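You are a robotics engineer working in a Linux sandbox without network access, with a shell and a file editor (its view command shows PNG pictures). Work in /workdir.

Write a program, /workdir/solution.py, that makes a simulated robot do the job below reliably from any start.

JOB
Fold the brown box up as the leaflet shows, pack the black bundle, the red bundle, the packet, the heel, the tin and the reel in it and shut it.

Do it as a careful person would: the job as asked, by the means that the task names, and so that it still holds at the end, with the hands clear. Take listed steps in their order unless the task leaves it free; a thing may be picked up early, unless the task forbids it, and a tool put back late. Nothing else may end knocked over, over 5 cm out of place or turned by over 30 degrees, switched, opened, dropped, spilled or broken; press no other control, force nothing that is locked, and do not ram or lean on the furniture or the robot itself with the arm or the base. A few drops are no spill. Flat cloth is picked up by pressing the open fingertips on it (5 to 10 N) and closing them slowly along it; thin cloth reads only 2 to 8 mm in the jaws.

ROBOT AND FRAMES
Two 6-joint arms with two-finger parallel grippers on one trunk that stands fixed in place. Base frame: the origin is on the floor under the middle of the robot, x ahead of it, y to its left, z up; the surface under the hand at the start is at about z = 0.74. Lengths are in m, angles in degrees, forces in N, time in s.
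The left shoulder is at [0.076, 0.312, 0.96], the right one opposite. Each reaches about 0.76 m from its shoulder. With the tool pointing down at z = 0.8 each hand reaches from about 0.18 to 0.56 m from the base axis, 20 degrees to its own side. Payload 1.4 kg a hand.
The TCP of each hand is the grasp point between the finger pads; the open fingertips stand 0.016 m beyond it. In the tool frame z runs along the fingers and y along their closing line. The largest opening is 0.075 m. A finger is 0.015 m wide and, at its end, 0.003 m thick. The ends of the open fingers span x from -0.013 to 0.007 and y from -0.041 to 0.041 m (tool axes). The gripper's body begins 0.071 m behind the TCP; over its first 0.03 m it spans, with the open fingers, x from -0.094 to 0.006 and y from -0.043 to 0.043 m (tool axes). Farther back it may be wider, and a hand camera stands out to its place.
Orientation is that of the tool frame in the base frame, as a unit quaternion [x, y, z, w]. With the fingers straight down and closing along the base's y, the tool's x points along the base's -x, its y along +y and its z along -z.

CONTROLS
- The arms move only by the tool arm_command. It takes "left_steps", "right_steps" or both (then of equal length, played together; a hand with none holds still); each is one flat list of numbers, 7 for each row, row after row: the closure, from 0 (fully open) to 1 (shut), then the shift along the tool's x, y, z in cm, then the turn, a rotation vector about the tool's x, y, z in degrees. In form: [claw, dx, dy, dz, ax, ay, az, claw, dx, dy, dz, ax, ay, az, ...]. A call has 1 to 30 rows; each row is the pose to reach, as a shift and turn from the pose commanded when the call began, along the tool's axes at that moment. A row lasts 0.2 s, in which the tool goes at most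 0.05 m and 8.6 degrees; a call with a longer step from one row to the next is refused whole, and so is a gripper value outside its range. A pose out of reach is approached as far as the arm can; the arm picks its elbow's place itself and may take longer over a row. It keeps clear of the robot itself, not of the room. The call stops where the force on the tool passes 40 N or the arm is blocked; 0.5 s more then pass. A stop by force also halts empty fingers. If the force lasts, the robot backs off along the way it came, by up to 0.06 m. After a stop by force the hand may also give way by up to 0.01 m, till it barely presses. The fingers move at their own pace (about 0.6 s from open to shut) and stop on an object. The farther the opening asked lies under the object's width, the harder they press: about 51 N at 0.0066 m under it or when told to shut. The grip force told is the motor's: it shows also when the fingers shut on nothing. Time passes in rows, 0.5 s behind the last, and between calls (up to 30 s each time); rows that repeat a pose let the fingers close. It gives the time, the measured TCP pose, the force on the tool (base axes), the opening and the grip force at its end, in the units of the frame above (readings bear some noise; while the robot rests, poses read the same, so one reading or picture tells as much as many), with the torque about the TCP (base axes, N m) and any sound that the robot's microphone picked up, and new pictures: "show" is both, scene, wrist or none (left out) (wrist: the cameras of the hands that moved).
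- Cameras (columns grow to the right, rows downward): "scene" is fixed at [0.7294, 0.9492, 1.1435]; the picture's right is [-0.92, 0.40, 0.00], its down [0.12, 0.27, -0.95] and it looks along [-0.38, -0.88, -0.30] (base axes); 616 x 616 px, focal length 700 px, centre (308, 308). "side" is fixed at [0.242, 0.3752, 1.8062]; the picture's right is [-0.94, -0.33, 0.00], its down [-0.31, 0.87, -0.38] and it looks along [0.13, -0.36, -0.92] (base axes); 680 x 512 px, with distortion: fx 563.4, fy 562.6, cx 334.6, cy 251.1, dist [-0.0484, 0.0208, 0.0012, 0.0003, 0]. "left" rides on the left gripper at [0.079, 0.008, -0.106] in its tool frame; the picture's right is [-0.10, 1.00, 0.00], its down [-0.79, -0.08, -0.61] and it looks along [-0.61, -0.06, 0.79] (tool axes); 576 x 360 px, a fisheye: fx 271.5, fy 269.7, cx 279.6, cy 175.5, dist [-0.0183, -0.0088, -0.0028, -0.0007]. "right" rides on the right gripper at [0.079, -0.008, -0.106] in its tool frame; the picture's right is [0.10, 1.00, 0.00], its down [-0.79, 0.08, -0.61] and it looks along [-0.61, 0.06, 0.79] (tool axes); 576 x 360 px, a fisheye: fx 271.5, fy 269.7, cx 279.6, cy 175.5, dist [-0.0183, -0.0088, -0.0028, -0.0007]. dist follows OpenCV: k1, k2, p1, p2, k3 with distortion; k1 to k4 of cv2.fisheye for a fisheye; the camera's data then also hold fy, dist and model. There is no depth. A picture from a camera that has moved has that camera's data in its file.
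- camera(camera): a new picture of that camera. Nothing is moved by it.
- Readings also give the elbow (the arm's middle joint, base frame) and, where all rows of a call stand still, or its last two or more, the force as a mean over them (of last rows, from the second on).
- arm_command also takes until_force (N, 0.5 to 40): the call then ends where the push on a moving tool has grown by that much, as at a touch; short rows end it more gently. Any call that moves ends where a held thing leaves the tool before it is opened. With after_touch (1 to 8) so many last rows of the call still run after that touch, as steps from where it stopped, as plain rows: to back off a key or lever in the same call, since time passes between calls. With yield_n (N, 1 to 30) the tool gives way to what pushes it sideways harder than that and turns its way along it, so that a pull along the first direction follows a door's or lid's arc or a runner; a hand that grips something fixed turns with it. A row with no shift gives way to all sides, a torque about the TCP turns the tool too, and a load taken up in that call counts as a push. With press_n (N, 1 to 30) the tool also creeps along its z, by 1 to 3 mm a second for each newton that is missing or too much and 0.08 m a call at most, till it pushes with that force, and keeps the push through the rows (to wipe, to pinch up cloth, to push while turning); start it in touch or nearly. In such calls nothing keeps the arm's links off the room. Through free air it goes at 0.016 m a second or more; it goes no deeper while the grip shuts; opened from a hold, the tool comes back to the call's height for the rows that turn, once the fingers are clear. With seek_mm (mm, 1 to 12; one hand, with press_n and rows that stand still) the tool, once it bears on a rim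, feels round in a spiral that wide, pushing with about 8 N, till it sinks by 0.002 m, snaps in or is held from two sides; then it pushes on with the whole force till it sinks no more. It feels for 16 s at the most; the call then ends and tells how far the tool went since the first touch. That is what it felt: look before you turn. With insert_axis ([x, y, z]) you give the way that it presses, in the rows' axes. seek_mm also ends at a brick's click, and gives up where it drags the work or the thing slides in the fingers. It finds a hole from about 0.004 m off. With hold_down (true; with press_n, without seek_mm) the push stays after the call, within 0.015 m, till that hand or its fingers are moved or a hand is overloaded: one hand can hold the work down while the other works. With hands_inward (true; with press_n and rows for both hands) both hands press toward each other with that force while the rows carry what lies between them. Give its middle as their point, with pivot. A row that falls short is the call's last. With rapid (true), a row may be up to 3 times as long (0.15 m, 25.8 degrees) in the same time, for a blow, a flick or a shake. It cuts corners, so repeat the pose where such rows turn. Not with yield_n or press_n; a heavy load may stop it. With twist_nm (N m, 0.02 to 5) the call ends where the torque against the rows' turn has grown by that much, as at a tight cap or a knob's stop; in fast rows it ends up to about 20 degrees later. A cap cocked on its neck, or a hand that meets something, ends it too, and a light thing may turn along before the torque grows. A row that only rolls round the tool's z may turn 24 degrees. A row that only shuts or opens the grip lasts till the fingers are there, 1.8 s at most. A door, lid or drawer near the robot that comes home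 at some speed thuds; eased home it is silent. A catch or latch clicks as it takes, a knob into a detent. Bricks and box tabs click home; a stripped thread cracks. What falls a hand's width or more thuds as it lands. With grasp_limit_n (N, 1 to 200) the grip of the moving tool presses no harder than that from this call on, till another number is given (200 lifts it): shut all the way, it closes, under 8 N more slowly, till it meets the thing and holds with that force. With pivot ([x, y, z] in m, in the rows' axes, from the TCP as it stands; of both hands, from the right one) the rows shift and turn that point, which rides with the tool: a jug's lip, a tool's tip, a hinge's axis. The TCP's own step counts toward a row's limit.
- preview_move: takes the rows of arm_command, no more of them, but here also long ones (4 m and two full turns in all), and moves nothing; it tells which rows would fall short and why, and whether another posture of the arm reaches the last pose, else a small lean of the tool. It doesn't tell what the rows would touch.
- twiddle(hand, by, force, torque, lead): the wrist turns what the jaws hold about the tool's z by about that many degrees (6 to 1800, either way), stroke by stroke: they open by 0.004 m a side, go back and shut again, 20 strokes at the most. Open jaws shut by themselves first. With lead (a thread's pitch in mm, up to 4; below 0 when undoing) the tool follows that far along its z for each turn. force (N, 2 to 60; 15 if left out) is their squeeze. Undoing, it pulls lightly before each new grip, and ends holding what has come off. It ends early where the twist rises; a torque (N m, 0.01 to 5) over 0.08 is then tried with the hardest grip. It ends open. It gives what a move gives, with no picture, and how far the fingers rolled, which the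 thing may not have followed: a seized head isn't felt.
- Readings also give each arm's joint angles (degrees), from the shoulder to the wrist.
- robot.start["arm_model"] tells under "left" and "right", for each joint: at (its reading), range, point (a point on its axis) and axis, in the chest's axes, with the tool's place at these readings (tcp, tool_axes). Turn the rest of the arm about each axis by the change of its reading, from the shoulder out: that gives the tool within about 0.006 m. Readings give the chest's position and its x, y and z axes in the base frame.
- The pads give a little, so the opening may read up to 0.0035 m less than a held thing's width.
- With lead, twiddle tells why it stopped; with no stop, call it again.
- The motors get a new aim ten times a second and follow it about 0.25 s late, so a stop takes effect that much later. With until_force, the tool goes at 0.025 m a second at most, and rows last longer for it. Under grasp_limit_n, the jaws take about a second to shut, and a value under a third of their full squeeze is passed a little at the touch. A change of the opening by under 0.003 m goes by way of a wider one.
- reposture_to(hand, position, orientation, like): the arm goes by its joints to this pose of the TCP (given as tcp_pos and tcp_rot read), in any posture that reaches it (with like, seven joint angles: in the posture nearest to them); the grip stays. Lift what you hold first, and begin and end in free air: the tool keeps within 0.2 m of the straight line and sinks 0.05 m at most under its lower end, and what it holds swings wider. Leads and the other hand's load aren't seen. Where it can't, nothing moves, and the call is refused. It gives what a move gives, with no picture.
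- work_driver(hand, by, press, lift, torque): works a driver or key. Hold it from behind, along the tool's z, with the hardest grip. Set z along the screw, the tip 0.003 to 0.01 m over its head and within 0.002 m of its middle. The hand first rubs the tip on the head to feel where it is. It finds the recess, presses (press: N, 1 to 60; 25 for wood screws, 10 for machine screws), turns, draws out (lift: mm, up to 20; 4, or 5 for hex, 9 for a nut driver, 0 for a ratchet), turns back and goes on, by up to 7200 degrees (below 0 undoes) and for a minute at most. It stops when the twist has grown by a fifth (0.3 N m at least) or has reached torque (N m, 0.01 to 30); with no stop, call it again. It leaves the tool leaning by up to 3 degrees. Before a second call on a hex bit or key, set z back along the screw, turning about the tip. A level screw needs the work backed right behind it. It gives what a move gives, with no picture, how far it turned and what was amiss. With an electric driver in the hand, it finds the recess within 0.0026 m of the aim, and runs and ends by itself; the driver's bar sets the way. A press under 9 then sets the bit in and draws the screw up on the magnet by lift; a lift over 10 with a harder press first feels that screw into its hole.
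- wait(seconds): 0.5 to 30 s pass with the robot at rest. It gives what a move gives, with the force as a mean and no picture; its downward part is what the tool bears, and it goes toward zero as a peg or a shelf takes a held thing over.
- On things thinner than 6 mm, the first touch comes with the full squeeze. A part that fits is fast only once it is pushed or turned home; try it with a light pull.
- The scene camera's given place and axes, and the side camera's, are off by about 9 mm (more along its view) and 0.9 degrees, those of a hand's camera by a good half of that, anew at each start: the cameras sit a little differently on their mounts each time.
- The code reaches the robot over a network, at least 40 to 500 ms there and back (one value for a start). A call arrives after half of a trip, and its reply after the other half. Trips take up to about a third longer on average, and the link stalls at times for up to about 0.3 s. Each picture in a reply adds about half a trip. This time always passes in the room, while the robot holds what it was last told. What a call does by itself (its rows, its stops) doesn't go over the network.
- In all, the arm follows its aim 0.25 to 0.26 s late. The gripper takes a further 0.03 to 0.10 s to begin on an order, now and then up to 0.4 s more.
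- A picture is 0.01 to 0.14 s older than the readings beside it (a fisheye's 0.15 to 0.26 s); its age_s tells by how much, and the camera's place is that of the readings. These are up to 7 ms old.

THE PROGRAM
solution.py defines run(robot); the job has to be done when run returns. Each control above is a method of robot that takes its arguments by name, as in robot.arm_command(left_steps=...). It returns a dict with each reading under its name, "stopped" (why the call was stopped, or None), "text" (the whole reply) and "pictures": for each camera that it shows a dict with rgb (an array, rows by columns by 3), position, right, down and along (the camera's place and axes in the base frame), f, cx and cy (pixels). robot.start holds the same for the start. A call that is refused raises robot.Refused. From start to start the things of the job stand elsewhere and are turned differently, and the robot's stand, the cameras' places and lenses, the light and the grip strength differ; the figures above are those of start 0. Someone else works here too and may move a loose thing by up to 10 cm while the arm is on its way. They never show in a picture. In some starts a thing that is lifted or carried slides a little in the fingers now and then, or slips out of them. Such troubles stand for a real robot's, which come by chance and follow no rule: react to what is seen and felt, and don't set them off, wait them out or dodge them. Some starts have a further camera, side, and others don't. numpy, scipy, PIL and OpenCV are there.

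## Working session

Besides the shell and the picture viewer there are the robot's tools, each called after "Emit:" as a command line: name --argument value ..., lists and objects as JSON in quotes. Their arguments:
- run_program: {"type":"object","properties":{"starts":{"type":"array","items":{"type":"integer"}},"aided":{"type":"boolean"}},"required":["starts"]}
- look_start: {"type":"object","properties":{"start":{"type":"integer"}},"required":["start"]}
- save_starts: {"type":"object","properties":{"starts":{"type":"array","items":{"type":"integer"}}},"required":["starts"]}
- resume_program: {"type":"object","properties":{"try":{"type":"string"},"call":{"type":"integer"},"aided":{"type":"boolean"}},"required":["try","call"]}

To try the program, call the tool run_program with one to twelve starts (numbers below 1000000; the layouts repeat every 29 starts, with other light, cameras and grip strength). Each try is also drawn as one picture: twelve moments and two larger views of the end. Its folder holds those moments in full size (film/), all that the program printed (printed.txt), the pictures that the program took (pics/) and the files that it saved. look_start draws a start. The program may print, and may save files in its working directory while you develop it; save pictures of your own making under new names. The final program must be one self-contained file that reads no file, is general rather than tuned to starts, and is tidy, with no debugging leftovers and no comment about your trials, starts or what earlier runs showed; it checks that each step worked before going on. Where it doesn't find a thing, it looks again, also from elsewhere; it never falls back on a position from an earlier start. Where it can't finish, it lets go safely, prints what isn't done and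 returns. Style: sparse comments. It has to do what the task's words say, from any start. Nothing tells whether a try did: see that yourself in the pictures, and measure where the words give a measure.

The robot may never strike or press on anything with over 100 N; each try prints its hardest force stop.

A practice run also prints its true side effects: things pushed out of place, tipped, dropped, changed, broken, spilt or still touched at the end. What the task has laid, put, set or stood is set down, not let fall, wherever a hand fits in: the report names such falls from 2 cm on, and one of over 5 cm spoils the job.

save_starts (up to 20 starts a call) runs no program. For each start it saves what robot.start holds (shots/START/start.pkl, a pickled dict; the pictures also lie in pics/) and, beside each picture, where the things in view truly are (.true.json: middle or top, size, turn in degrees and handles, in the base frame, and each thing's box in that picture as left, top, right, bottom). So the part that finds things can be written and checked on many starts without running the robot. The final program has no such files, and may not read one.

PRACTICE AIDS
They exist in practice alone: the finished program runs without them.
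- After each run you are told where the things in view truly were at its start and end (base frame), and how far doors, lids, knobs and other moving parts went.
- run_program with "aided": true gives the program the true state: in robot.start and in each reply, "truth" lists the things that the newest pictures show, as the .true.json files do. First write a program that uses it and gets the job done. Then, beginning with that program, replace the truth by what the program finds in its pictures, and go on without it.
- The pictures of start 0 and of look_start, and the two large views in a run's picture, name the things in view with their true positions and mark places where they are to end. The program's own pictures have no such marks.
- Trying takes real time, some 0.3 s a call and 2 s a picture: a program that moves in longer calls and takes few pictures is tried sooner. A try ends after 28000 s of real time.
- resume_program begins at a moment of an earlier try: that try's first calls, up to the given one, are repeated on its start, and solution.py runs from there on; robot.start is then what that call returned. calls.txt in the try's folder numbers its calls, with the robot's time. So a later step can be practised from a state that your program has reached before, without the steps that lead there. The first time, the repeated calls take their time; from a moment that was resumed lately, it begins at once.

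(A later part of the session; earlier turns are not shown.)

```bash
cd /workdir && cat src/i_pack.py
```

```text
# ---- moving the things and the blank

GRASP = np.array([-1.0, 0.0, 14.5])
SLOTS = {"packet": (-22, 70, 180), "black bundle": (5, 17, 180), "reel": (36, 72, 90),
         "red bundle": (5, -36, 180), "tin": (30, -71, -90), "heel": (-29, -67, -90)}
SNUG = 23                                               # the red bundle is slid this far left, to make room for the rest
# Rectangles of the box frame that the blank and the low grippers need: x from and to, half width.
BLANK = [(-183, 300, 102), (280, 320, 92), (-136, 134, 157), (100, 262, 145)]
FOLDED = [(-96, 250, 124)]
INSIDE = [(-62, 70, 95)]
NEEDED = [(-140, 150, 160), (-140, -100, 180), (-15, 55, 242), (70, 150, 180)]
NEEDED_BY_TALL = [(-165, -105, 318), (-165, -25, 250), (-15, 105, 275)]


def beyond(rectangles, P):
    """How far points lie outside all of these rectangles; below zero inside."""
    x0, x1, half = np.array(rectangles, float).T
    d = np.stack([np.maximum(x0 - P[..., :1], P[..., :1] - x1), np.abs(P[..., 1:2]) - half])
    return (np.linalg.norm(np.maximum(d, 0), axis=0) + np.minimum(d.max(0), 0)).min(-1)


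class Packer(Folder):
    def __init__(self, robot):
        super().__init__(robot)
        self.places, self.loose = {}, list(SLOTS)
        self.middle = self.edge = None

    def on_the_table(self, P, spare=0):
        return (np.abs(P[..., 0] - self.edge - 280) < 340) & (np.abs(P[..., 1] - self.middle) < TABLE_HALF + spare)

    def locate(self, names, pictures, least=0.5):
        for name in names:
            self.places[name] = find_thing(name, pictures, lambda p: self.on_the_table(p, 110), self.on_the_table, least)

    def find(self, names, pictures=()):
        """Finds things, looking from more and more places, at last down into the box."""
        self.locate(names, pictures)
        for poses in (SURVEY[1:], SEARCH + SURVEY):
            lost = [name for name in names if self.places[name] is None]
            if lost:
                self.park()
                self.locate(lost, self.survey(poses))
        for hand in HANDS:
            lost = [name for name in names if self.places[name] is None]
            if lost and self.walled():
                over = pose(self.box[:3, 3] - on_table(0, 0)[:3, 3]) @ self.over_table(hand, 30, 25, 150, 12, 0, 165)
                self.travel(hand, self.eased(hand, over), 75, height=170)
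                self.locate(lost, [self.picture(hand)], 0.35)
                self.park(hand)

    def glance(self, hand, name):
        """Looks for a thing near its last place, if need be also from the side, and for its neighbours."""
        last = self.places[name][:3, 3]

        def near(p):
            return np.linalg.norm(p - last) < 130

        for aside in (False, True):
            if aside:
                self.go(hand, Step(self.eased(hand, pose([10, 45 * SIDE[hand], 15]) @ self.hands[hand].goal), pace=20))
            picture = self.picture(hand)
            self.places[name] = find_thing(name, [picture], near, self.on_the_table, 0.35)
            for other in self.loose:
                if other != name and self.hand_for(other) == hand:
                    T = find_thing(other, [picture], near, self.on_the_table, 0.6)
                    self.places[other] = self.places[other] if T is None else T
            if self.places[name] is not None:
                return True
        return False

    def walled(self):
        return self.angles["front"] > 70

    def in_box(self, name):
        T = self.places[name]
        return T is not None and self.walled() and (np.abs(apply(inv(self.box), T[:3, 3])[:2]) < [76, 103]).all()

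    def hand_for(self, name):
        y = 0 if self.places[name] is None else self.places[name][1, 3] - self.box[1, 3]
        return "left" if (y if abs(y) > 110 else SLOTS[name][1]) > 0 else "right"

    def radius(self, hand, P):
        return np.linalg.norm((P - self.hands[hand].arm.points[0])[..., :2], axis=-1)

    def room(self, name, P):
        """How far points keep from the other things and from the box. The flat blank may be overlapped a little."""
        others = [-depth_in(THINGS[n].outline, apply(inv(T), P)) for n, T in self.places.items()
                  if n != name and T is not None]
        P = apply(inv(self.box), P)
        box = -beyond(INSIDE, P) if self.in_box(name) else beyond(FOLDED if self.walled() else BLANK, P) + 16
        return np.min(others + [box], 0)

    def grasp(self, hand, name, T):
        """For a thing at T: the room that the jaws have, below zero if it can't be gripped, and the tool's heading."""
        thing, p = THINGS[name], T[:3, 3]
        toward = heading(self.hands[hand].arm.points[0] - p)
        headings = [toward + wrap(heading(T[:3, 0]) - toward, 180)] if thing.period else \
            180 - SIDE[hand] * np.array([20, 45, 70, 0, 90, -25])
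        options = [(min(10, self.room(name, apply(pose(p, rot(Z, a)), thing.jaws)).min()), a) for a in headings
                   if p[0] > np.interp(abs(wrap(a - 180)), [0, 30, 60, 90, 105], [292, 286, 254, 246, 266])
                   and 190 < self.radius(hand, p) < 478]
        return max(options, key=lambda option: option[0], default=(-20, None))

    def in_reach(self, hand, name):
        return self.places[name] is not None and self.grasp(hand, name, self.places[name])[0] > 0

    def remoteness(self, name):
        hand, T = self.hand_for(name), self.places[name]
        return np.inf if T is None else self.radius(hand, T[:3, 3]) + 1000 * (not self.in_reach(hand, name))

    def drag_goal(self, hand, name):
        """The shift that brings a thing past its neighbours to where it can be gripped."""
        T = self.places[name]
        goals = np.array([(x, self.middle + y, TABLE) for x in range(270, 540, 12) for y in range(-294, 295, 12)])
        goals = goals[(self.radius(hand, goals) < 456) & (self.room(name, goals) > 20) & (goals[:, 0] > self.edge + 40)]

        def merit(goal):
            shift = goal - T[:3, 3]
            room = self.room(name, apply(T, THINGS[name].body) + np.linspace(0.2, 1, 17)[:, None, None] * shift)
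            grip = min(self.grasp(hand, name, pose(shift + x * X) @ T)[0] for x in (-15, 0))
            return (min(room.min(), 20) + 0.3 * min(room[-1].min(), 35) + 2 * grip - 0.06 * np.linalg.norm(shift)
                    + min(TABLE_HALF - 45 - abs(goal[1] - self.middle), 0))

        return max(goals[np.argsort(np.linalg.norm(goals - T[:3, 3], axis=1))[:250]], key=merit) - T[:3, 3]

    def fingertip(self, hand, tip):
        """The pose for pressing on a point. It leans only about the closing line, which keeps the pads lowest."""
        out, far = unit((tip - self.hands[hand].arm.points[0]) * [1, 1, 0]), self.radius(hand, tip)
        tilt = np.interp(far, [460, 555, 600, 640, 690], [0, 20, 30, 40, 50]) - 15 * ramp(tip[0], 330, 270)
        beyond_middle = min(7 * ramp(far, 560, 660), 699 - far - (tip[2] - TABLE - 20) / 3)
        return tool(tip + out * beyond_middle, rot(np.cross(out, Z), tilt) @ -Z, -out)

    def drag(self, hand, name):
        """Draws a thing into reach: between the jaws if it fits them as it lies, else under the shut fingers."""
        H, thing = self.hands[hand], THINGS[name]

        def across():
            T = self.places[name]
            side = self.fingertip(hand, T[:3, 3])[:3, 1]
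            extent = (apply(T, thing.body) - T[:3, 3]) @ side
            return np.ptp(extent), side * (extent.min() + extent.max()) / 2

        def at(lift, shift=0.0):
            return self.fingertip(hand, self.places[name][:3, 3] + across()[1] + Z * (thing.height + lift) + shift)

        self.travel(hand, at(35), 75, height=130)
        for _ in range(2):
            before = self.places[name]
            if not self.glance(hand, name):
                return
            moved = apart(before, self.places[name])[0] > 15
            if moved and self.in_reach(hand, name):
                return
            self.go(hand, Step(at(20), pace=12))
            if not moved:
                break
        shift, width, done = self.drag_goal(hand, name), across()[0], 1
        if width < 63:
            T = at(2 - thing.height)
            shift *= min(1, 90 / np.linalg.norm(shift)) if T[2, 2] > -0.77 else 1     # the camera is low when leaning far
            self.go(hand, Step(None, min(75, width + 24), rows=2), Step(T, pace=6), Step(T, push=-2 * Z, rows=2))
            T = pose(Z * (H.T[2, 3] - T[2, 3] + 5)) @ T
            self.go(hand, Step(T, rows=2), Step(None, 0, rows=6), squeeze=25)
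            self.check_grip(hand, 15, 70)
            self.go(hand, Step(pose(7 * Z) @ T, pace=4), Step(pose(shift + 7 * Z) @ T, pace=10),
                    Step(pose(shift) @ T, pace=4))
            self.attempt(hand, Step(H.T, rows=2), Step(None, min(75, H.gap + 20), rows=4), squeeze=200)
        else:
            self.go(hand, Step(None, 0, rows=4), Step(at(0), pace=5), Step(at(-1), push=-5 * Z, rows=2))
            for done in np.linspace(0, 1, int(np.linalg.norm(shift) / 45) + 2):
                self.go(hand, Step(at(-1, done * shift), push=1.5 * min(1, 9 * done) * unit(shift) - 5 * Z, pace=10))
                if H.tip[2] < TABLE + thing.height - 10:
                    break
        self.places[name] = pose(shift) @ self.places[name] if done == 1 else None
        self.let_up(hand, 55)

    def topple(self, hand, name):
        """Lays a thing flat that stands on its edge between the jaws, by a push high up toward the free side."""
        H, foot = self.hands[hand], self.places[name][:3, 3]

        def free(way):
            p = foot + 45 * way
            return min(self.room(name, p), TABLE_HALF - abs(p[1] - self.middle), p[0] - self.edge)

        way = max(H.goal[:3, 1], -H.goal[:3, 1], key=free)
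        T = pose(Z * (TABLE + 34 - H.tip[2])) @ H.goal
        self.go(hand, Step(None, 75, rows=5), Step(T, pace=8), Step(pose(56 * way) @ T, pace=5), squeeze=200)
        self.places[name] = pose(35 * way) @ self.places[name]

    def holds(self, hand):
        return self.hands[hand].gap > 18 and self.hands[hand].squeeze > 10

    def pick(self, hand, name, over):
        """Grips a thing and lifts it by `over`; gives how high the fingertips are when it stands. If the grip fails or
        turns slack, the thing is put back and the answer is None."""
        H, thing, boxed = self.hands[hand], THINGS[name], self.in_box(name)
        toward, hover = self.grasp(hand, name, self.places[name])[1], 55 + 35 * boxed

        def at(z):
            return tool(self.places[name][:3, 3] + z * Z, -Z, rot(Z, toward) @ X, GRASP)

        self.travel(hand, at(hover), min(75, thing.width + 28), height=130)
        for _ in range(4):
            before = at(hover)
            if not self.glance(hand, name) or not self.in_reach(hand, name):
                return None
            room, toward = self.grasp(hand, name, self.places[name])
            opening = min(75, thing.width + 12 + 1.6 * room)
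            self.go(hand, Step(at(hover), opening, pace=20))
            shift, turn = apart(before, at(hover))
            if shift < 8 and turn < 12:
                break
        self.go(hand, Step(at(2), pace=10), Step(at(0), push=-2 * Z, rows=2))
        felt = H.tip[2] - TABLE
        if felt < 12 + 18 * boxed:
            self.go(hand, Step(at(felt + 4), rows=2), Step(None, 0, rows=6), squeeze=35)
            height = H.tip[2] - TABLE - felt
            if 15 < H.gap < thing.width - 15:
                self.topple(hand, name)
                return self.let_up(hand, 50)
            lifted = all(self.holds(hand) and self.attempt(hand, Step(at(felt + 4 + z), pace=9)) for z in (18, 40, over))
            if lifted and self.holds(hand):
                return height
            if H.gap > 18:
                self.attempt(hand, Step(at(felt + 4), pace=12))
            self.attempt(hand, Step(None, opening, rows=3), squeeze=200)
        self.let_up(hand, 50)
        return None

    def set_down(self, hand, name, target, height, over, slide):
        """Carries the held thing `over` mm above the table to target(hand), feels for a place where it stands, and
        slides it `slide` mm to the box's left."""
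        H, goal, last = self.hands[hand], target(hand), (0, 0)

        def at(z, x=0, y=0):
            return tool(goal[:3, 3] + self.box[:3, :3] @ [x, y, height + z], -Z, goal[:3, 0], GRASP)

        self.travel(hand, at(over - 15), height=over + height + GRASP[2], pace=10)
        if self.walled() and self.holds(hand):
            self.look(near=True)
            goal = target(hand)
        outward = 8 * np.sign(apply(inv(self.box), goal[:3, 3])[1])
        for x, y in ((0, 0), (0, outward), (0, -outward), (8, 0), (-8, 0), (0, 0)):
            self.check_grip(hand, 18, 65)
            clear = max(34, H.tip[2] - goal[2, 3] - height + 8)
            self.go(hand, Step(at(clear, *last), pace=8), Step(at(clear, x, y), pace=8), Step(at(28, x, y), pace=8),
                    Step(at(1, x, y), pace=5), Step(at(0, x, y), push=-1.5 * Z, rows=2))
            last = x, y
            if H.tip[2] < goal[2, 3] + height + 9 or not self.holds(hand):
                break
        if slide and self.holds(hand):
            self.go(hand, Step(at(4, x, y), rows=2), Step(at(4, x, slide), pace=4),
                    Step(at(0, x, slide), push=-1.5 * Z, rows=2))
        self.check_grip(hand, 18, 65)
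        top = H.tip[2] - TABLE - height + THINGS[name].height
        self.attempt(hand, Step(H.T), Step(None, H.gap + 9, rows=3), squeeze=200)
        self.let_up(hand, over - 10)
        if top > 54:
            raise Failed(f"the {name} stands on something")
        return goal

    def bring(self, name, target, over=48, slide=0):
        """Sets a thing down at target(hand), its foot there and the tool's x along that x; gives the hand or None."""
        for _ in range(8):
            try:
                if self.places[name] is None:
                    self.find([name])
                hand = self.hand_for(name)
                if self.places[name] is None or self.in_box(name) and not self.in_reach(hand, name):
                    break
                self.park(OTHER[hand])
                if not self.in_reach(hand, name):
                    self.drag(hand, name)
                elif (height := self.pick(hand, name, over)) is not None:
                    self.places[name] = self.set_down(hand, name, target, height, over, slide)
                    return hand
            except Failed:
                self.recover()
                self.look()
                self.places[name] = None
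        return None

    def recover(self):
        """Takes the load off both hands, sets down what they carry, opens them and draws them back."""
        for hand, H in self.hands.items():
            self.attempt(hand, Step(H.T, rows=2))
        for hand, H in self.hands.items():
            for _ in range(30 * (H.claw > 0.9 and H.gap > 15)):
                if not self.attempt(hand, Step(pose(-6 * Z) @ H.goal, pace=3)) or H.T[2, 3] > H.goal[2, 3] + 6:
                    break
            if H.tip[2] < TABLE + 200 or H.claw > 0.9 and H.gap > 1:
                self.attempt(hand, Step(None, min(75, H.gap + 16) * (H.gap > 1), rows=3), squeeze=200)
                self.attempt(hand, Step(self.eased(hand, H.goal @ pose(-50 * Z)), pace=12))
        self.park()

    def at_home(self, within=(15, 5)):
        return np.less(apart(self.box, self.home), within).all()

    def spot_for(self, hand, name):
        """A place for a thing that is in the way, or None if none is better than its own."""
        thing = THINGS[name]
        rim = thing.body * [1, 1, 0]

        def cost(P, margin):
            needed = beyond(NEEDED + NEEDED_BY_TALL * (thing.height > 25), apply(inv(self.home), P)).min(-1)
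            swept = np.min([beyond(BLANK, apply(inv(blend(self.box, self.home, t)), P)).min(-1)
                            for t in np.linspace(0, 1, 6)], 0)
            near_edge = np.interp(P[..., 0].mean(-1) - self.edge, [100, 200], [1, 1 if self.at_home() else 0.08])
            return np.maximum(margin - needed, 0) + near_edge * np.maximum(margin - swept, 0)

        now = cost(apply(self.places[name], rim), 0)
        if now < 5:
            return None
        spots = np.array([on_table(x, y, yaw) for x in np.arange(max(self.edge + 25, 260), 560, 10)
                          for y in self.middle + SIDE[hand] * np.arange(90, TABLE_HALF - 17, 7)
                          for yaw in (180 - 70 * SIDE[hand], 180)[:1 + (x > 298)]])
        P = np.array([apply(T, rim) for T in spots])
        jaws = np.array([apply(T, thing.jaws) for T in spots])
        room = np.minimum(self.room(name, P).min(1), self.room(name, jaws).min(1) + 5)
        reach = self.radius(hand, spots[:, :3, 3])
        free = (room > 22) & (reach > 205) & (reach < 465)
        far = np.abs(spots[:, :2, 3] - self.places[name][:2, 3]).sum(1)
        total = cost(P, 5) + 0.1 * np.maximum(45 - room, 0) + 0.005 * far
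        total += 0.1 * np.maximum(np.abs(spots[:, 1, 3] - self.middle) - TABLE_HALF + 50, 0) + 1e3 * ~free
        return spots[total.argmin()] if total.min() < now else None

    def slide_blank(self):
        """Slides the flat blank home under the fingertips. The hand with the longer way presses harder."""
        def at(hand, box, z=0):
            return self.fingertip(hand, apply(box, MIRROR[hand] * [104, 131, z]))

        for hand in HANDS:
            self.travel(hand, at(hand, self.box, 40), 0)
        for _ in range(6):
            self.look()
            if self.at_home((7, 2)):
                break
            first = flat(self.box)
            ways = {h: apart(at(h, first), at(h, self.home))[0] for h in HANDS}
            longest = max(ways.values())
            stretch = min(longest, 90)
            path = [blend(first, self.home, t) for t in np.linspace(0, stretch / longest, int(stretch / 12) + 2)[1:]]
            pushes = {h: -max(3, 11 * ways[h] / longest) * Z for h in HANDS}
            self.rig.move(**{h: [Step(at(h, first, 25), pace=12), Step(at(h, first, 1), pace=6),
                                 Step(at(h, first), push=pushes[h], rows=2)] for h in HANDS})
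            for _ in range(4):
                self.rig.move(**{h: [Step(at(h, B), push=pushes[h]) for B in path] for h in HANDS})
                short = {h: (apply(at(h, path[-1]), TIP) - H.tip) * [1, 1, 0] for h, H in self.hands.items()}
                if max(map(np.linalg.norm, short.values())) < 3:
                    break
                for h, v in short.items():
                    pushes[h][:2] = np.clip(pushes[h] + 0.9 * v / self.hands[h].give(unit(v)), -7, 7)[:2]
                path = path[-1:] * 2
            self.box = path[-1]
            self.rig.move(**{h: [Step(push=-3 * Z, rows=2), Step(at(h, self.box, 40), pace=10)] for h in HANDS})

    def tidy(self, pictures=()):
        """Finds the loose things and sets aside those that are in the way."""
        self.find(self.loose, pictures)
        seen = [name for name in self.loose if self.places[name] is not None and not self.in_box(name)]
        for name in sorted(seen, key=lambda n: self.places[n][0, 3]):
            spot = None if self.places[name] is None else self.spot_for(self.hand_for(name), name)
            if spot is not None:
                self.bring(name, lambda hand: spot)
        self.park()
        self.look()

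    def prepare(self):
        """Brings the blank square in front of the robot, and the things out of its way."""
        pictures = self.calibrate()
        self.edge = apply(self.box, [(-181, 100, 0), (-181, -100, 0), (-135, 145, 0), (-135, -145, 0)])[:, 0].min()
        self.middle = table_middle(pictures, apply(self.box, 70 * X)[1])
        self.home = on_table(np.clip(self.edge + 95, 355, 362), np.clip(self.middle, -30, 30))
        for _ in range(6):
            self.tidy(pictures)
            if self.at_home():
                return
            try:
                self.slide_blank()
            except Failed:
                self.recover()
            pictures = self.survey(SURVEY[1:])
            self.look()
        raise Failed("the blank could not be put in place")

    def pack(self, name):
        """Sets a thing in its place in the box. It counts as packed unless it is then seen somewhere else."""
        x, y, toward = SLOTS[name]
        slot = pose([x, y, 3], rot(Z, toward))
        hand = self.bring(name, lambda hand: self.frame(hand) @ slot, 80, SNUG * (name == "red bundle"))
        if hand:
            self.look()
            seen = self.glance(hand, name)
        if hand and not seen or self.in_box(name):
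            self.loose.remove(name)
            self.places[name] = None
```

```bash
cd /workdir && sed -n 72,80p runs/094_start119/log.txt | cut -c1-250; sed -n 103,109p runs/094_start119/log.txt | cut -c1-250; grep -n -i "click\|sound" runs/094_start119/replies.txt | cut -c1-200 | head; for r in runs/094_start* runs/092_start*; do echo $r; grep -A1 "latch \[" $r/log.txt | cut -c1-100 | head -9; done 2>/dev/null | head -120
```

```text
#318 roll_front left g34.4/2.0 (356,22) y0 t0 inner=37 top=98 Rside=92 front=88 Rbear=102 Lfear=90 Rfear=90 Lside=90
     latch [-63.5  16.7] gap 29.4 grip 3.1 F -4 front=89 top=98 inner=54
   STOP 320 ['left'] stopped in row 3 (left hand): the held thing left the tool; the commanded pose i [296.  28.   9.]
     latch [-63.7   9.3] gap 29.3 grip 2.3 F -8 front=89 top=97 inner=58
     latch [-74.2  11.3] gap 8.5 grip 51.3 F 2 front=90 top=70 inner=110
     latch [-73.3   8.3] gap 8.8 grip 7.8 F -8 front=90 top=70 inner=110
     latch [-73.4   7.2] gap 9.5 grip 9.9 F -14 front=90 top=70 inner=110
     latch [-67.6  13.3] gap 29.3 grip 0.0 F -4 front=90 top=70 inner=109
     latch [-74.5  16.3] gap 8.5 grip 51.8 F 2 front=90 top=69 inner=111
  RECOVER 347 the tabs did not click ['ensure', 'front', 'front_up', 'latch_front']
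#357 look ensure lr n183 s0.99 box err [-2, -1, 0] 0 top=54(+3) inner=64(-6?) Rfear=86(+4)
#368 look tidy lr n186 s1.00 box err [-2, 0, 0] 0 top=54(-1) inner=64(+4?) Rfear=86(+4)
#371 look aim lr n141 s0.99 box err [-2, -1, 0] 0 top=54(-2?) inner=64(+7?) Rfear=86(+4)
#373 take_wall right g74.8/1.8 (356,24) y2 t0 Rside=87 Rbear=102 Rfear=85 inner=63 front=52 top=54
#377 look aim lr n101 s0.97 box err [-1, -1, 0] 0 top=54(-5?) inner=63(+5?)
     roll aim 80 F 5.0 [-36.2  55.3] front=51 top=54 inner=63 Lside=89 Lfear=86 Rfear=88
runs/094_start119
     latch [-63.5  16.7] gap 29.4 grip 3.1 F -4 front=89 top=98 inner=54
   STOP 320 ['left'] stopped in row 3 (left hand): the held thing left the tool; the commanded pose 
     latch [-63.7   9.3] gap 29.3 grip 2.3 F -8 front=89 top=97 inner=58
     latch [-74.2  11.3] gap 8.5 grip 51.3 F 2 front=90 top=70 inner=110
     latch [-73.3   8.3] gap 8.8 grip 7.8 F -8 front=90 top=70 inner=110
     latch [-73.4   7.2] gap 9.5 grip 9.9 F -14 front=90 top=70 inner=110
     latch [-67.6  13.3] gap 29.3 grip 0.0 F -4 front=90 top=70 inner=109
     latch [-74.5  16.3] gap 8.5 grip 51.8 F 2 front=90 top=69 inner=111
     latch [-73.9  15. ] gap 9.1 grip 9.0 F -8 front=90 top=69 inner=111
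runs/094_start137
     latch [-67.7  12.6] gap 26.9 grip 3.8 F -4 front=90 top=98 inner=58
     latch [-75.   11.8] gap 8.5 grip 33.0 F 2 front=90 top=69 inner=111
     latch [-76.9   8.3] gap 8.5 grip 32.6 F -8 front=90 top=69 inner=111
     latch [-78.6   7.2] gap 8.5 grip 33.3 F -14 front=90 top=69 inner=111
     latch [-70.8  13.3] gap 28.6 grip 0.1 F -4 front=90 top=70 inner=107
     latch [-75.2  14.8] gap 8.6 grip 35.7 F 2 front=90 top=68 inner=112
     latch [-76.3  11.9] gap 8.6 grip 35.7 F -8 front=90 top=68 inner=112
     latch [-77.9  11.5] gap 8.6 grip 36.1 F -14 front=90 top=68 inner=112
     latch [-80.9   9.1] gap 8.6 grip 35.7 F -20 front=90 top=68 inner=112
runs/094_start138
     latch [-61.4   9.1] gap 28.6 grip 2.4 F -4 front=90 top=97 inner=58
     latch [-71.6  11.4] gap 8.3 grip 56.1 F 2 front=90 top=70 inner=110
     latch [-72.1   8.2] gap 9.2 grip 13.9 F -8 front=90 top=70 inner=110
     latch [-72.7   6.6] gap 9.3 grip 14.6 F -14 front=90 top=77 inner=104
     latch [-70.1  10.1] gap 29.3 grip 0.0 F -4 front=90 top=78 inner=101
     latch [-71.7  13.6] gap 8.9 grip 55.3 F 2 front=90 top=79 inner=102
     latch [-71.1  11.5] gap 9.2 grip 9.3 F -8 front=90 top=79 inner=102
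   SOUND 315 heard: click, click
     latch [-72.5   9. ] gap 9.7 grip 10.8 F -14 front=90 top=80 inner=100
runs/094_start140
     latch [-61.5  14.3] gap 29.3 grip 2.7 F -4 front=90 top=98 inner=54
     latch [-70.7  16.6] gap 8.7 grip 53.4 F 2 front=90 top=71 inner=109
     latch [-71.8  14.4] gap 9.6 grip 9.6 F -8 front=90 top=75 inner=105
   SOUND 293 heard: click, click
     latch [-72.7  12.9] gap 9.7 grip 10.4 F -14 front=90 top=80 inner=100
#293 latch_front left g9.7/2.1 (363,29) y-1 t0 front=90 inner=100 Rside=90 top=80 Rbear=100 Lfear=90
runs/094_start141
     latch [-62.6  13.4] gap 26.8 grip 2.1 F -4 front=90 top=98 inner=57
     latch [-70.1  15.5] gap 8.5 grip 52.0 F 2 front=90 top=70 inner=110
     latch [-70.9  13.3] gap 9.2 grip 13.3 F -8 front=90 top=71 inner=109
     latch [-71.6  11.6] gap 9.0 grip 13.5 F -14 front=90 top=80 inner=100
   SOUND 367 heard: click, click
     latch [-73.6   5.9] gap 9.5 grip 15.7 F -20 front=90 top=80 inner=100
#367 latch_front left g9.5/2.3 (353,-28) y-1 t0 front=90 inner=100 Rside=91 top=80 Rbear=95 Lfear=90
runs/094_start143
     latch [-59.6  22.2] gap 29.3 grip 2.8 F -4 front=90 top=98 inner=48
     latch [-60.5  13. ] gap 28.9 grip 2.6 F -8 front=90 top=98 inner=56
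     latch [-67.4  14.7] gap 8.7 grip 52.8 F 2 front=90 top=73 inner=107
     latch [-67.9  12.6] gap 9.4 grip 10.6 F -8 front=90 top=74 inner=106
   SOUND 348 heard: click, click
     latch [-69.3  10.4] gap 9.4 grip 11.1 F -14 front=90 top=80 inner=100
#348 latch_front left g9.4/2.0 (365,-17) y-1 t0 front=90 inner=100 Rside=89 top=80 Rbear=95 Lfear=90
runs/094_start6306
     latch [-61.5  14.3] gap 29.8 grip 2.7 F -4 front=90 top=98 inner=54
     latch [-71.   16.5] gap 8.8 grip 52.8 F 2 front=90 top=70 inner=110
     latch [-71.1  14.2] gap 9.5 grip 8.7 F -8 front=90 top=77 inner=103
   SOUND 296 heard: click, click
     latch [-72.2  11. ] gap 9.4 grip 13.3 F -14 front=90 top=81 inner=100
#296 latch_front left g9.4/1.9 (359,27) y-1 t0 front=90 inner=100 Rside=91 top=81 Rbear=95 Lfear=90 
runs/094_start8338
     latch [-64.   13.6] gap 29.4 grip 3.1 F -4 front=90 top=98 inner=55
     latch [-73.8  15.2] gap 8.5 grip 55.7 F 2 front=90 top=69 inner=111
     latch [-73.7  12.6] gap 9.3 grip 9.7 F -8 front=90 top=73 inner=107
   SOUND 301 heard: click, click
     latch [-72.7  10.1] gap 9.2 grip 14.9 F -14 front=90 top=80 inner=100
#301 latch_front left g9.2/2.1 (359,19) y2 t0 front=90 inner=100 Rside=90 top=80 Rbear=93 Lfear=90 R
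runs/094_start9325
     latch [-62.2  11.2] gap 26.6 grip 3.5 F -4 front=90 top=96 inner=62
   STOP 331 ['left'] stopped in row 3 (left hand): the held thing left the tool; the commanded pose 
--
     latch [-69.8  13.7] gap 8.6 grip 39.2 F 2 front=90 top=70 inner=110
     latch [-68.9  11.2] gap 8.6 grip 39.0 F -8 front=90 top=70 inner=110
     latch [-68.7   9.7] gap 8.6 grip 39.4 F -14 front=90 top=70 inner=110
     latch [-71.    7.6] gap 8.6 grip 39.0 F -20 front=90 top=70 inner=110
   STOP 337 ['left'] stopped in row 2 (left hand): the force on the tool passed its limit at 40 N (t
     latch [-71.   8.] gap 19.8 grip 0.1 F 0 front=90 top=70 inner=107
runs/092_start59
     latch [-67.   12.2] gap 27.3 grip 6.6 F -4 front=90 top=97 inner=60
     latch [-73.8  13.4] gap 8.7 grip 36.1 F 2 front=90 top=69 inner=111
     latch [-75.8  10.8] gap 8.7 grip 36.7 F -8 front=90 top=69 inner=111
     latch [-77.6   9.6] gap 8.7 grip 36.6 F -14 front=90 top=69 inner=111
     latch [-80.5   7.7] gap 8.7 grip 36.6 F -20 front=90 top=70 inner=110
   STOP 326 ['left'] stopped in row 2 (left hand): the force on the tool passed its limit at 40 N (t
     latch [-79.5   8.4] gap 17.7 grip 1.0 F 0 front=90 top=70 inner=106
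     latch [-76.5  11. ] gap 8.4 grip 35.5 F 2 front=90 top=70 inner=110
     latch [-78.    9.1] gap 8.4 grip 35.1 F -8 front=90 top=70 inner=110
runs/092_start60
     latch [-61.9  15.6] gap 28.9 grip 3.6 F -4 front=89 top=98 inner=54
     latch [-71.8  17. ] gap 8.6 grip 58.0 F 2 front=90 top=69 inner=111
     latch [-71.1  14.5] gap 9.2 grip 11.7 F -8 front=90 top=70 inner=110
     latch [-72.8  12.8] gap 9.4 grip 13.0 F -14 front=90 top=76 inner=104
   SOUND 302 heard: click, click
     latch [-73.9  10. ] gap 9.3 grip 15.8 F -20 front=90 top=80 inner=100
#302 latch_front left g9.3/2.0 (362,28) y-2 t0 inner=100 front=90 Rside=90 top=80 Rbear=99 Lfear=90 
runs/092_start64
     latch [-62.7  17.3] gap 29.4 grip 3.6 F -4 front=90 top=98 inner=52
   STOP 373 ['left'] stopped in row 3 (left hand): the held thing left the tool; the commanded pose 
     latch [-63.5   6.1] gap 29.5 grip 2.3 F -8 front=90 top=98 inner=58
     latch [-71.1  13. ] gap 8.5 grip 31.1 F 2 front=90 top=70 inner=111
     latch [-73.1  10.8] gap 8.5 grip 31.8 F -8 front=90 top=70 inner=111
     latch [-75.4   5.9] gap 8.5 grip 31.7 F -14 front=90 top=70 inner=110
     latch [-66.6  16.7] gap 28.9 grip 0.1 F -4 front=90 top=70 inner=107
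     latch [-73.4   6.4] gap 28.9 grip 0.2 F -8 front=90 top=70 inner=107
     latch [-71.   21.1] gap 8.5 grip 54.1 F 2 front=90 top=69 inner=111
runs/092_start66
     latch [-62.4  14.4] gap 28.0 grip 2.6 F -4 front=90 top=98 inner=55
     latch [-71.3  16.2] gap 8.5 grip 53.5 F 2 front=90 top=70 inner=110
     latch [-71.9  14.9] gap 9.4 grip 9.7 F -8 front=90 top=74 inner=106
   SOUND 401 heard: click, click
     latch [-72.   14.4] gap 9.3 grip 15.1 F -14 front=90 top=80 inner=100
#401 latch_front left g9.3/1.9 (353,26) y1 t0 inner=100 front=90 Rside=91 top=80 Rbear=100 Lfear=90 
runs/092_start67
     latch [-61.7  15.6] gap 29.2 grip 2.7 F -4 front=90 top=98 inner=54
     latch [-69.7  17.6] gap 8.9 grip 54.2 F 2 front=90 top=70 inner=110
     latch [-71.1  15.2] gap 9.6 grip 9.4 F -8 front=90 top=77 inner=103
   SOUND 282 heard: click, click
     latch [-72.4  12.2] gap 9.5 grip 14.2 F -14 front=90 top=80 inner=100
#282 latch_front left g9.5/2.1 (364,-25) y-1 t0 front=90 inner=100 Rside=90 top=80 Rbear=95 Lfear=90
runs/092_start70
```

```bash
cd /workdir; grep -n "click" src/*.py t/dbg.py | cut -c1-200
```

```text
src/c_arms.py:165:        self.clicks, self.still = 0, True
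src/c_arms.py:173:        self.clicks += sum(line.count("click") for line in reply.get("text", "").split("\n") if "heard" in line)
src/h_fold.py:186:        self.curled, self.rig.clicks = True, 0
src/h_fold.py:203:        """Squeezes the double wall low down, where its tabs don't jam, and wipes it downward till they click home."""
src/h_fold.py:218:                if self.rig.clicks < 2 and light < 11 and self.where(hand)[2] > 8:
src/h_fold.py:220:            if self.rig.clicks >= 2:
src/h_fold.py:222:        raise Failed("the tabs did not click")
src/j_job.py:156:        return self.rig.clicks >= 2 and self.walled()
t/dbg.py:19:        status('   waited', ('side', 'ear') if not self.clicks else ('wing', 'lid', 'back wall', 'flap'))
t/dbg.py:76:    r = j.rig.robot; j.rig.robot = None; pickle.dump(({k: v for k, v in vars(j).items() if k not in ('rig', 'hands')}, j.rig.clicks, {h: ({k: v for k, v in vars(H).items() if k != 'arm'}, 
t/dbg.py:80:    a, clicks, hands, D['M'] = pickle.load(open(glob.glob(f'/workdir/runs/{path}.pkl')[0], 'rb'))
t/dbg.py:81:    j = cls.__new__(cls); vars(j).update(a); j.rig = Rig.__new__(Rig); j.rig.robot, j.rig.clicks, j.rig.still = robot, clicks, False; j.hands = j.rig.hands = {}
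```

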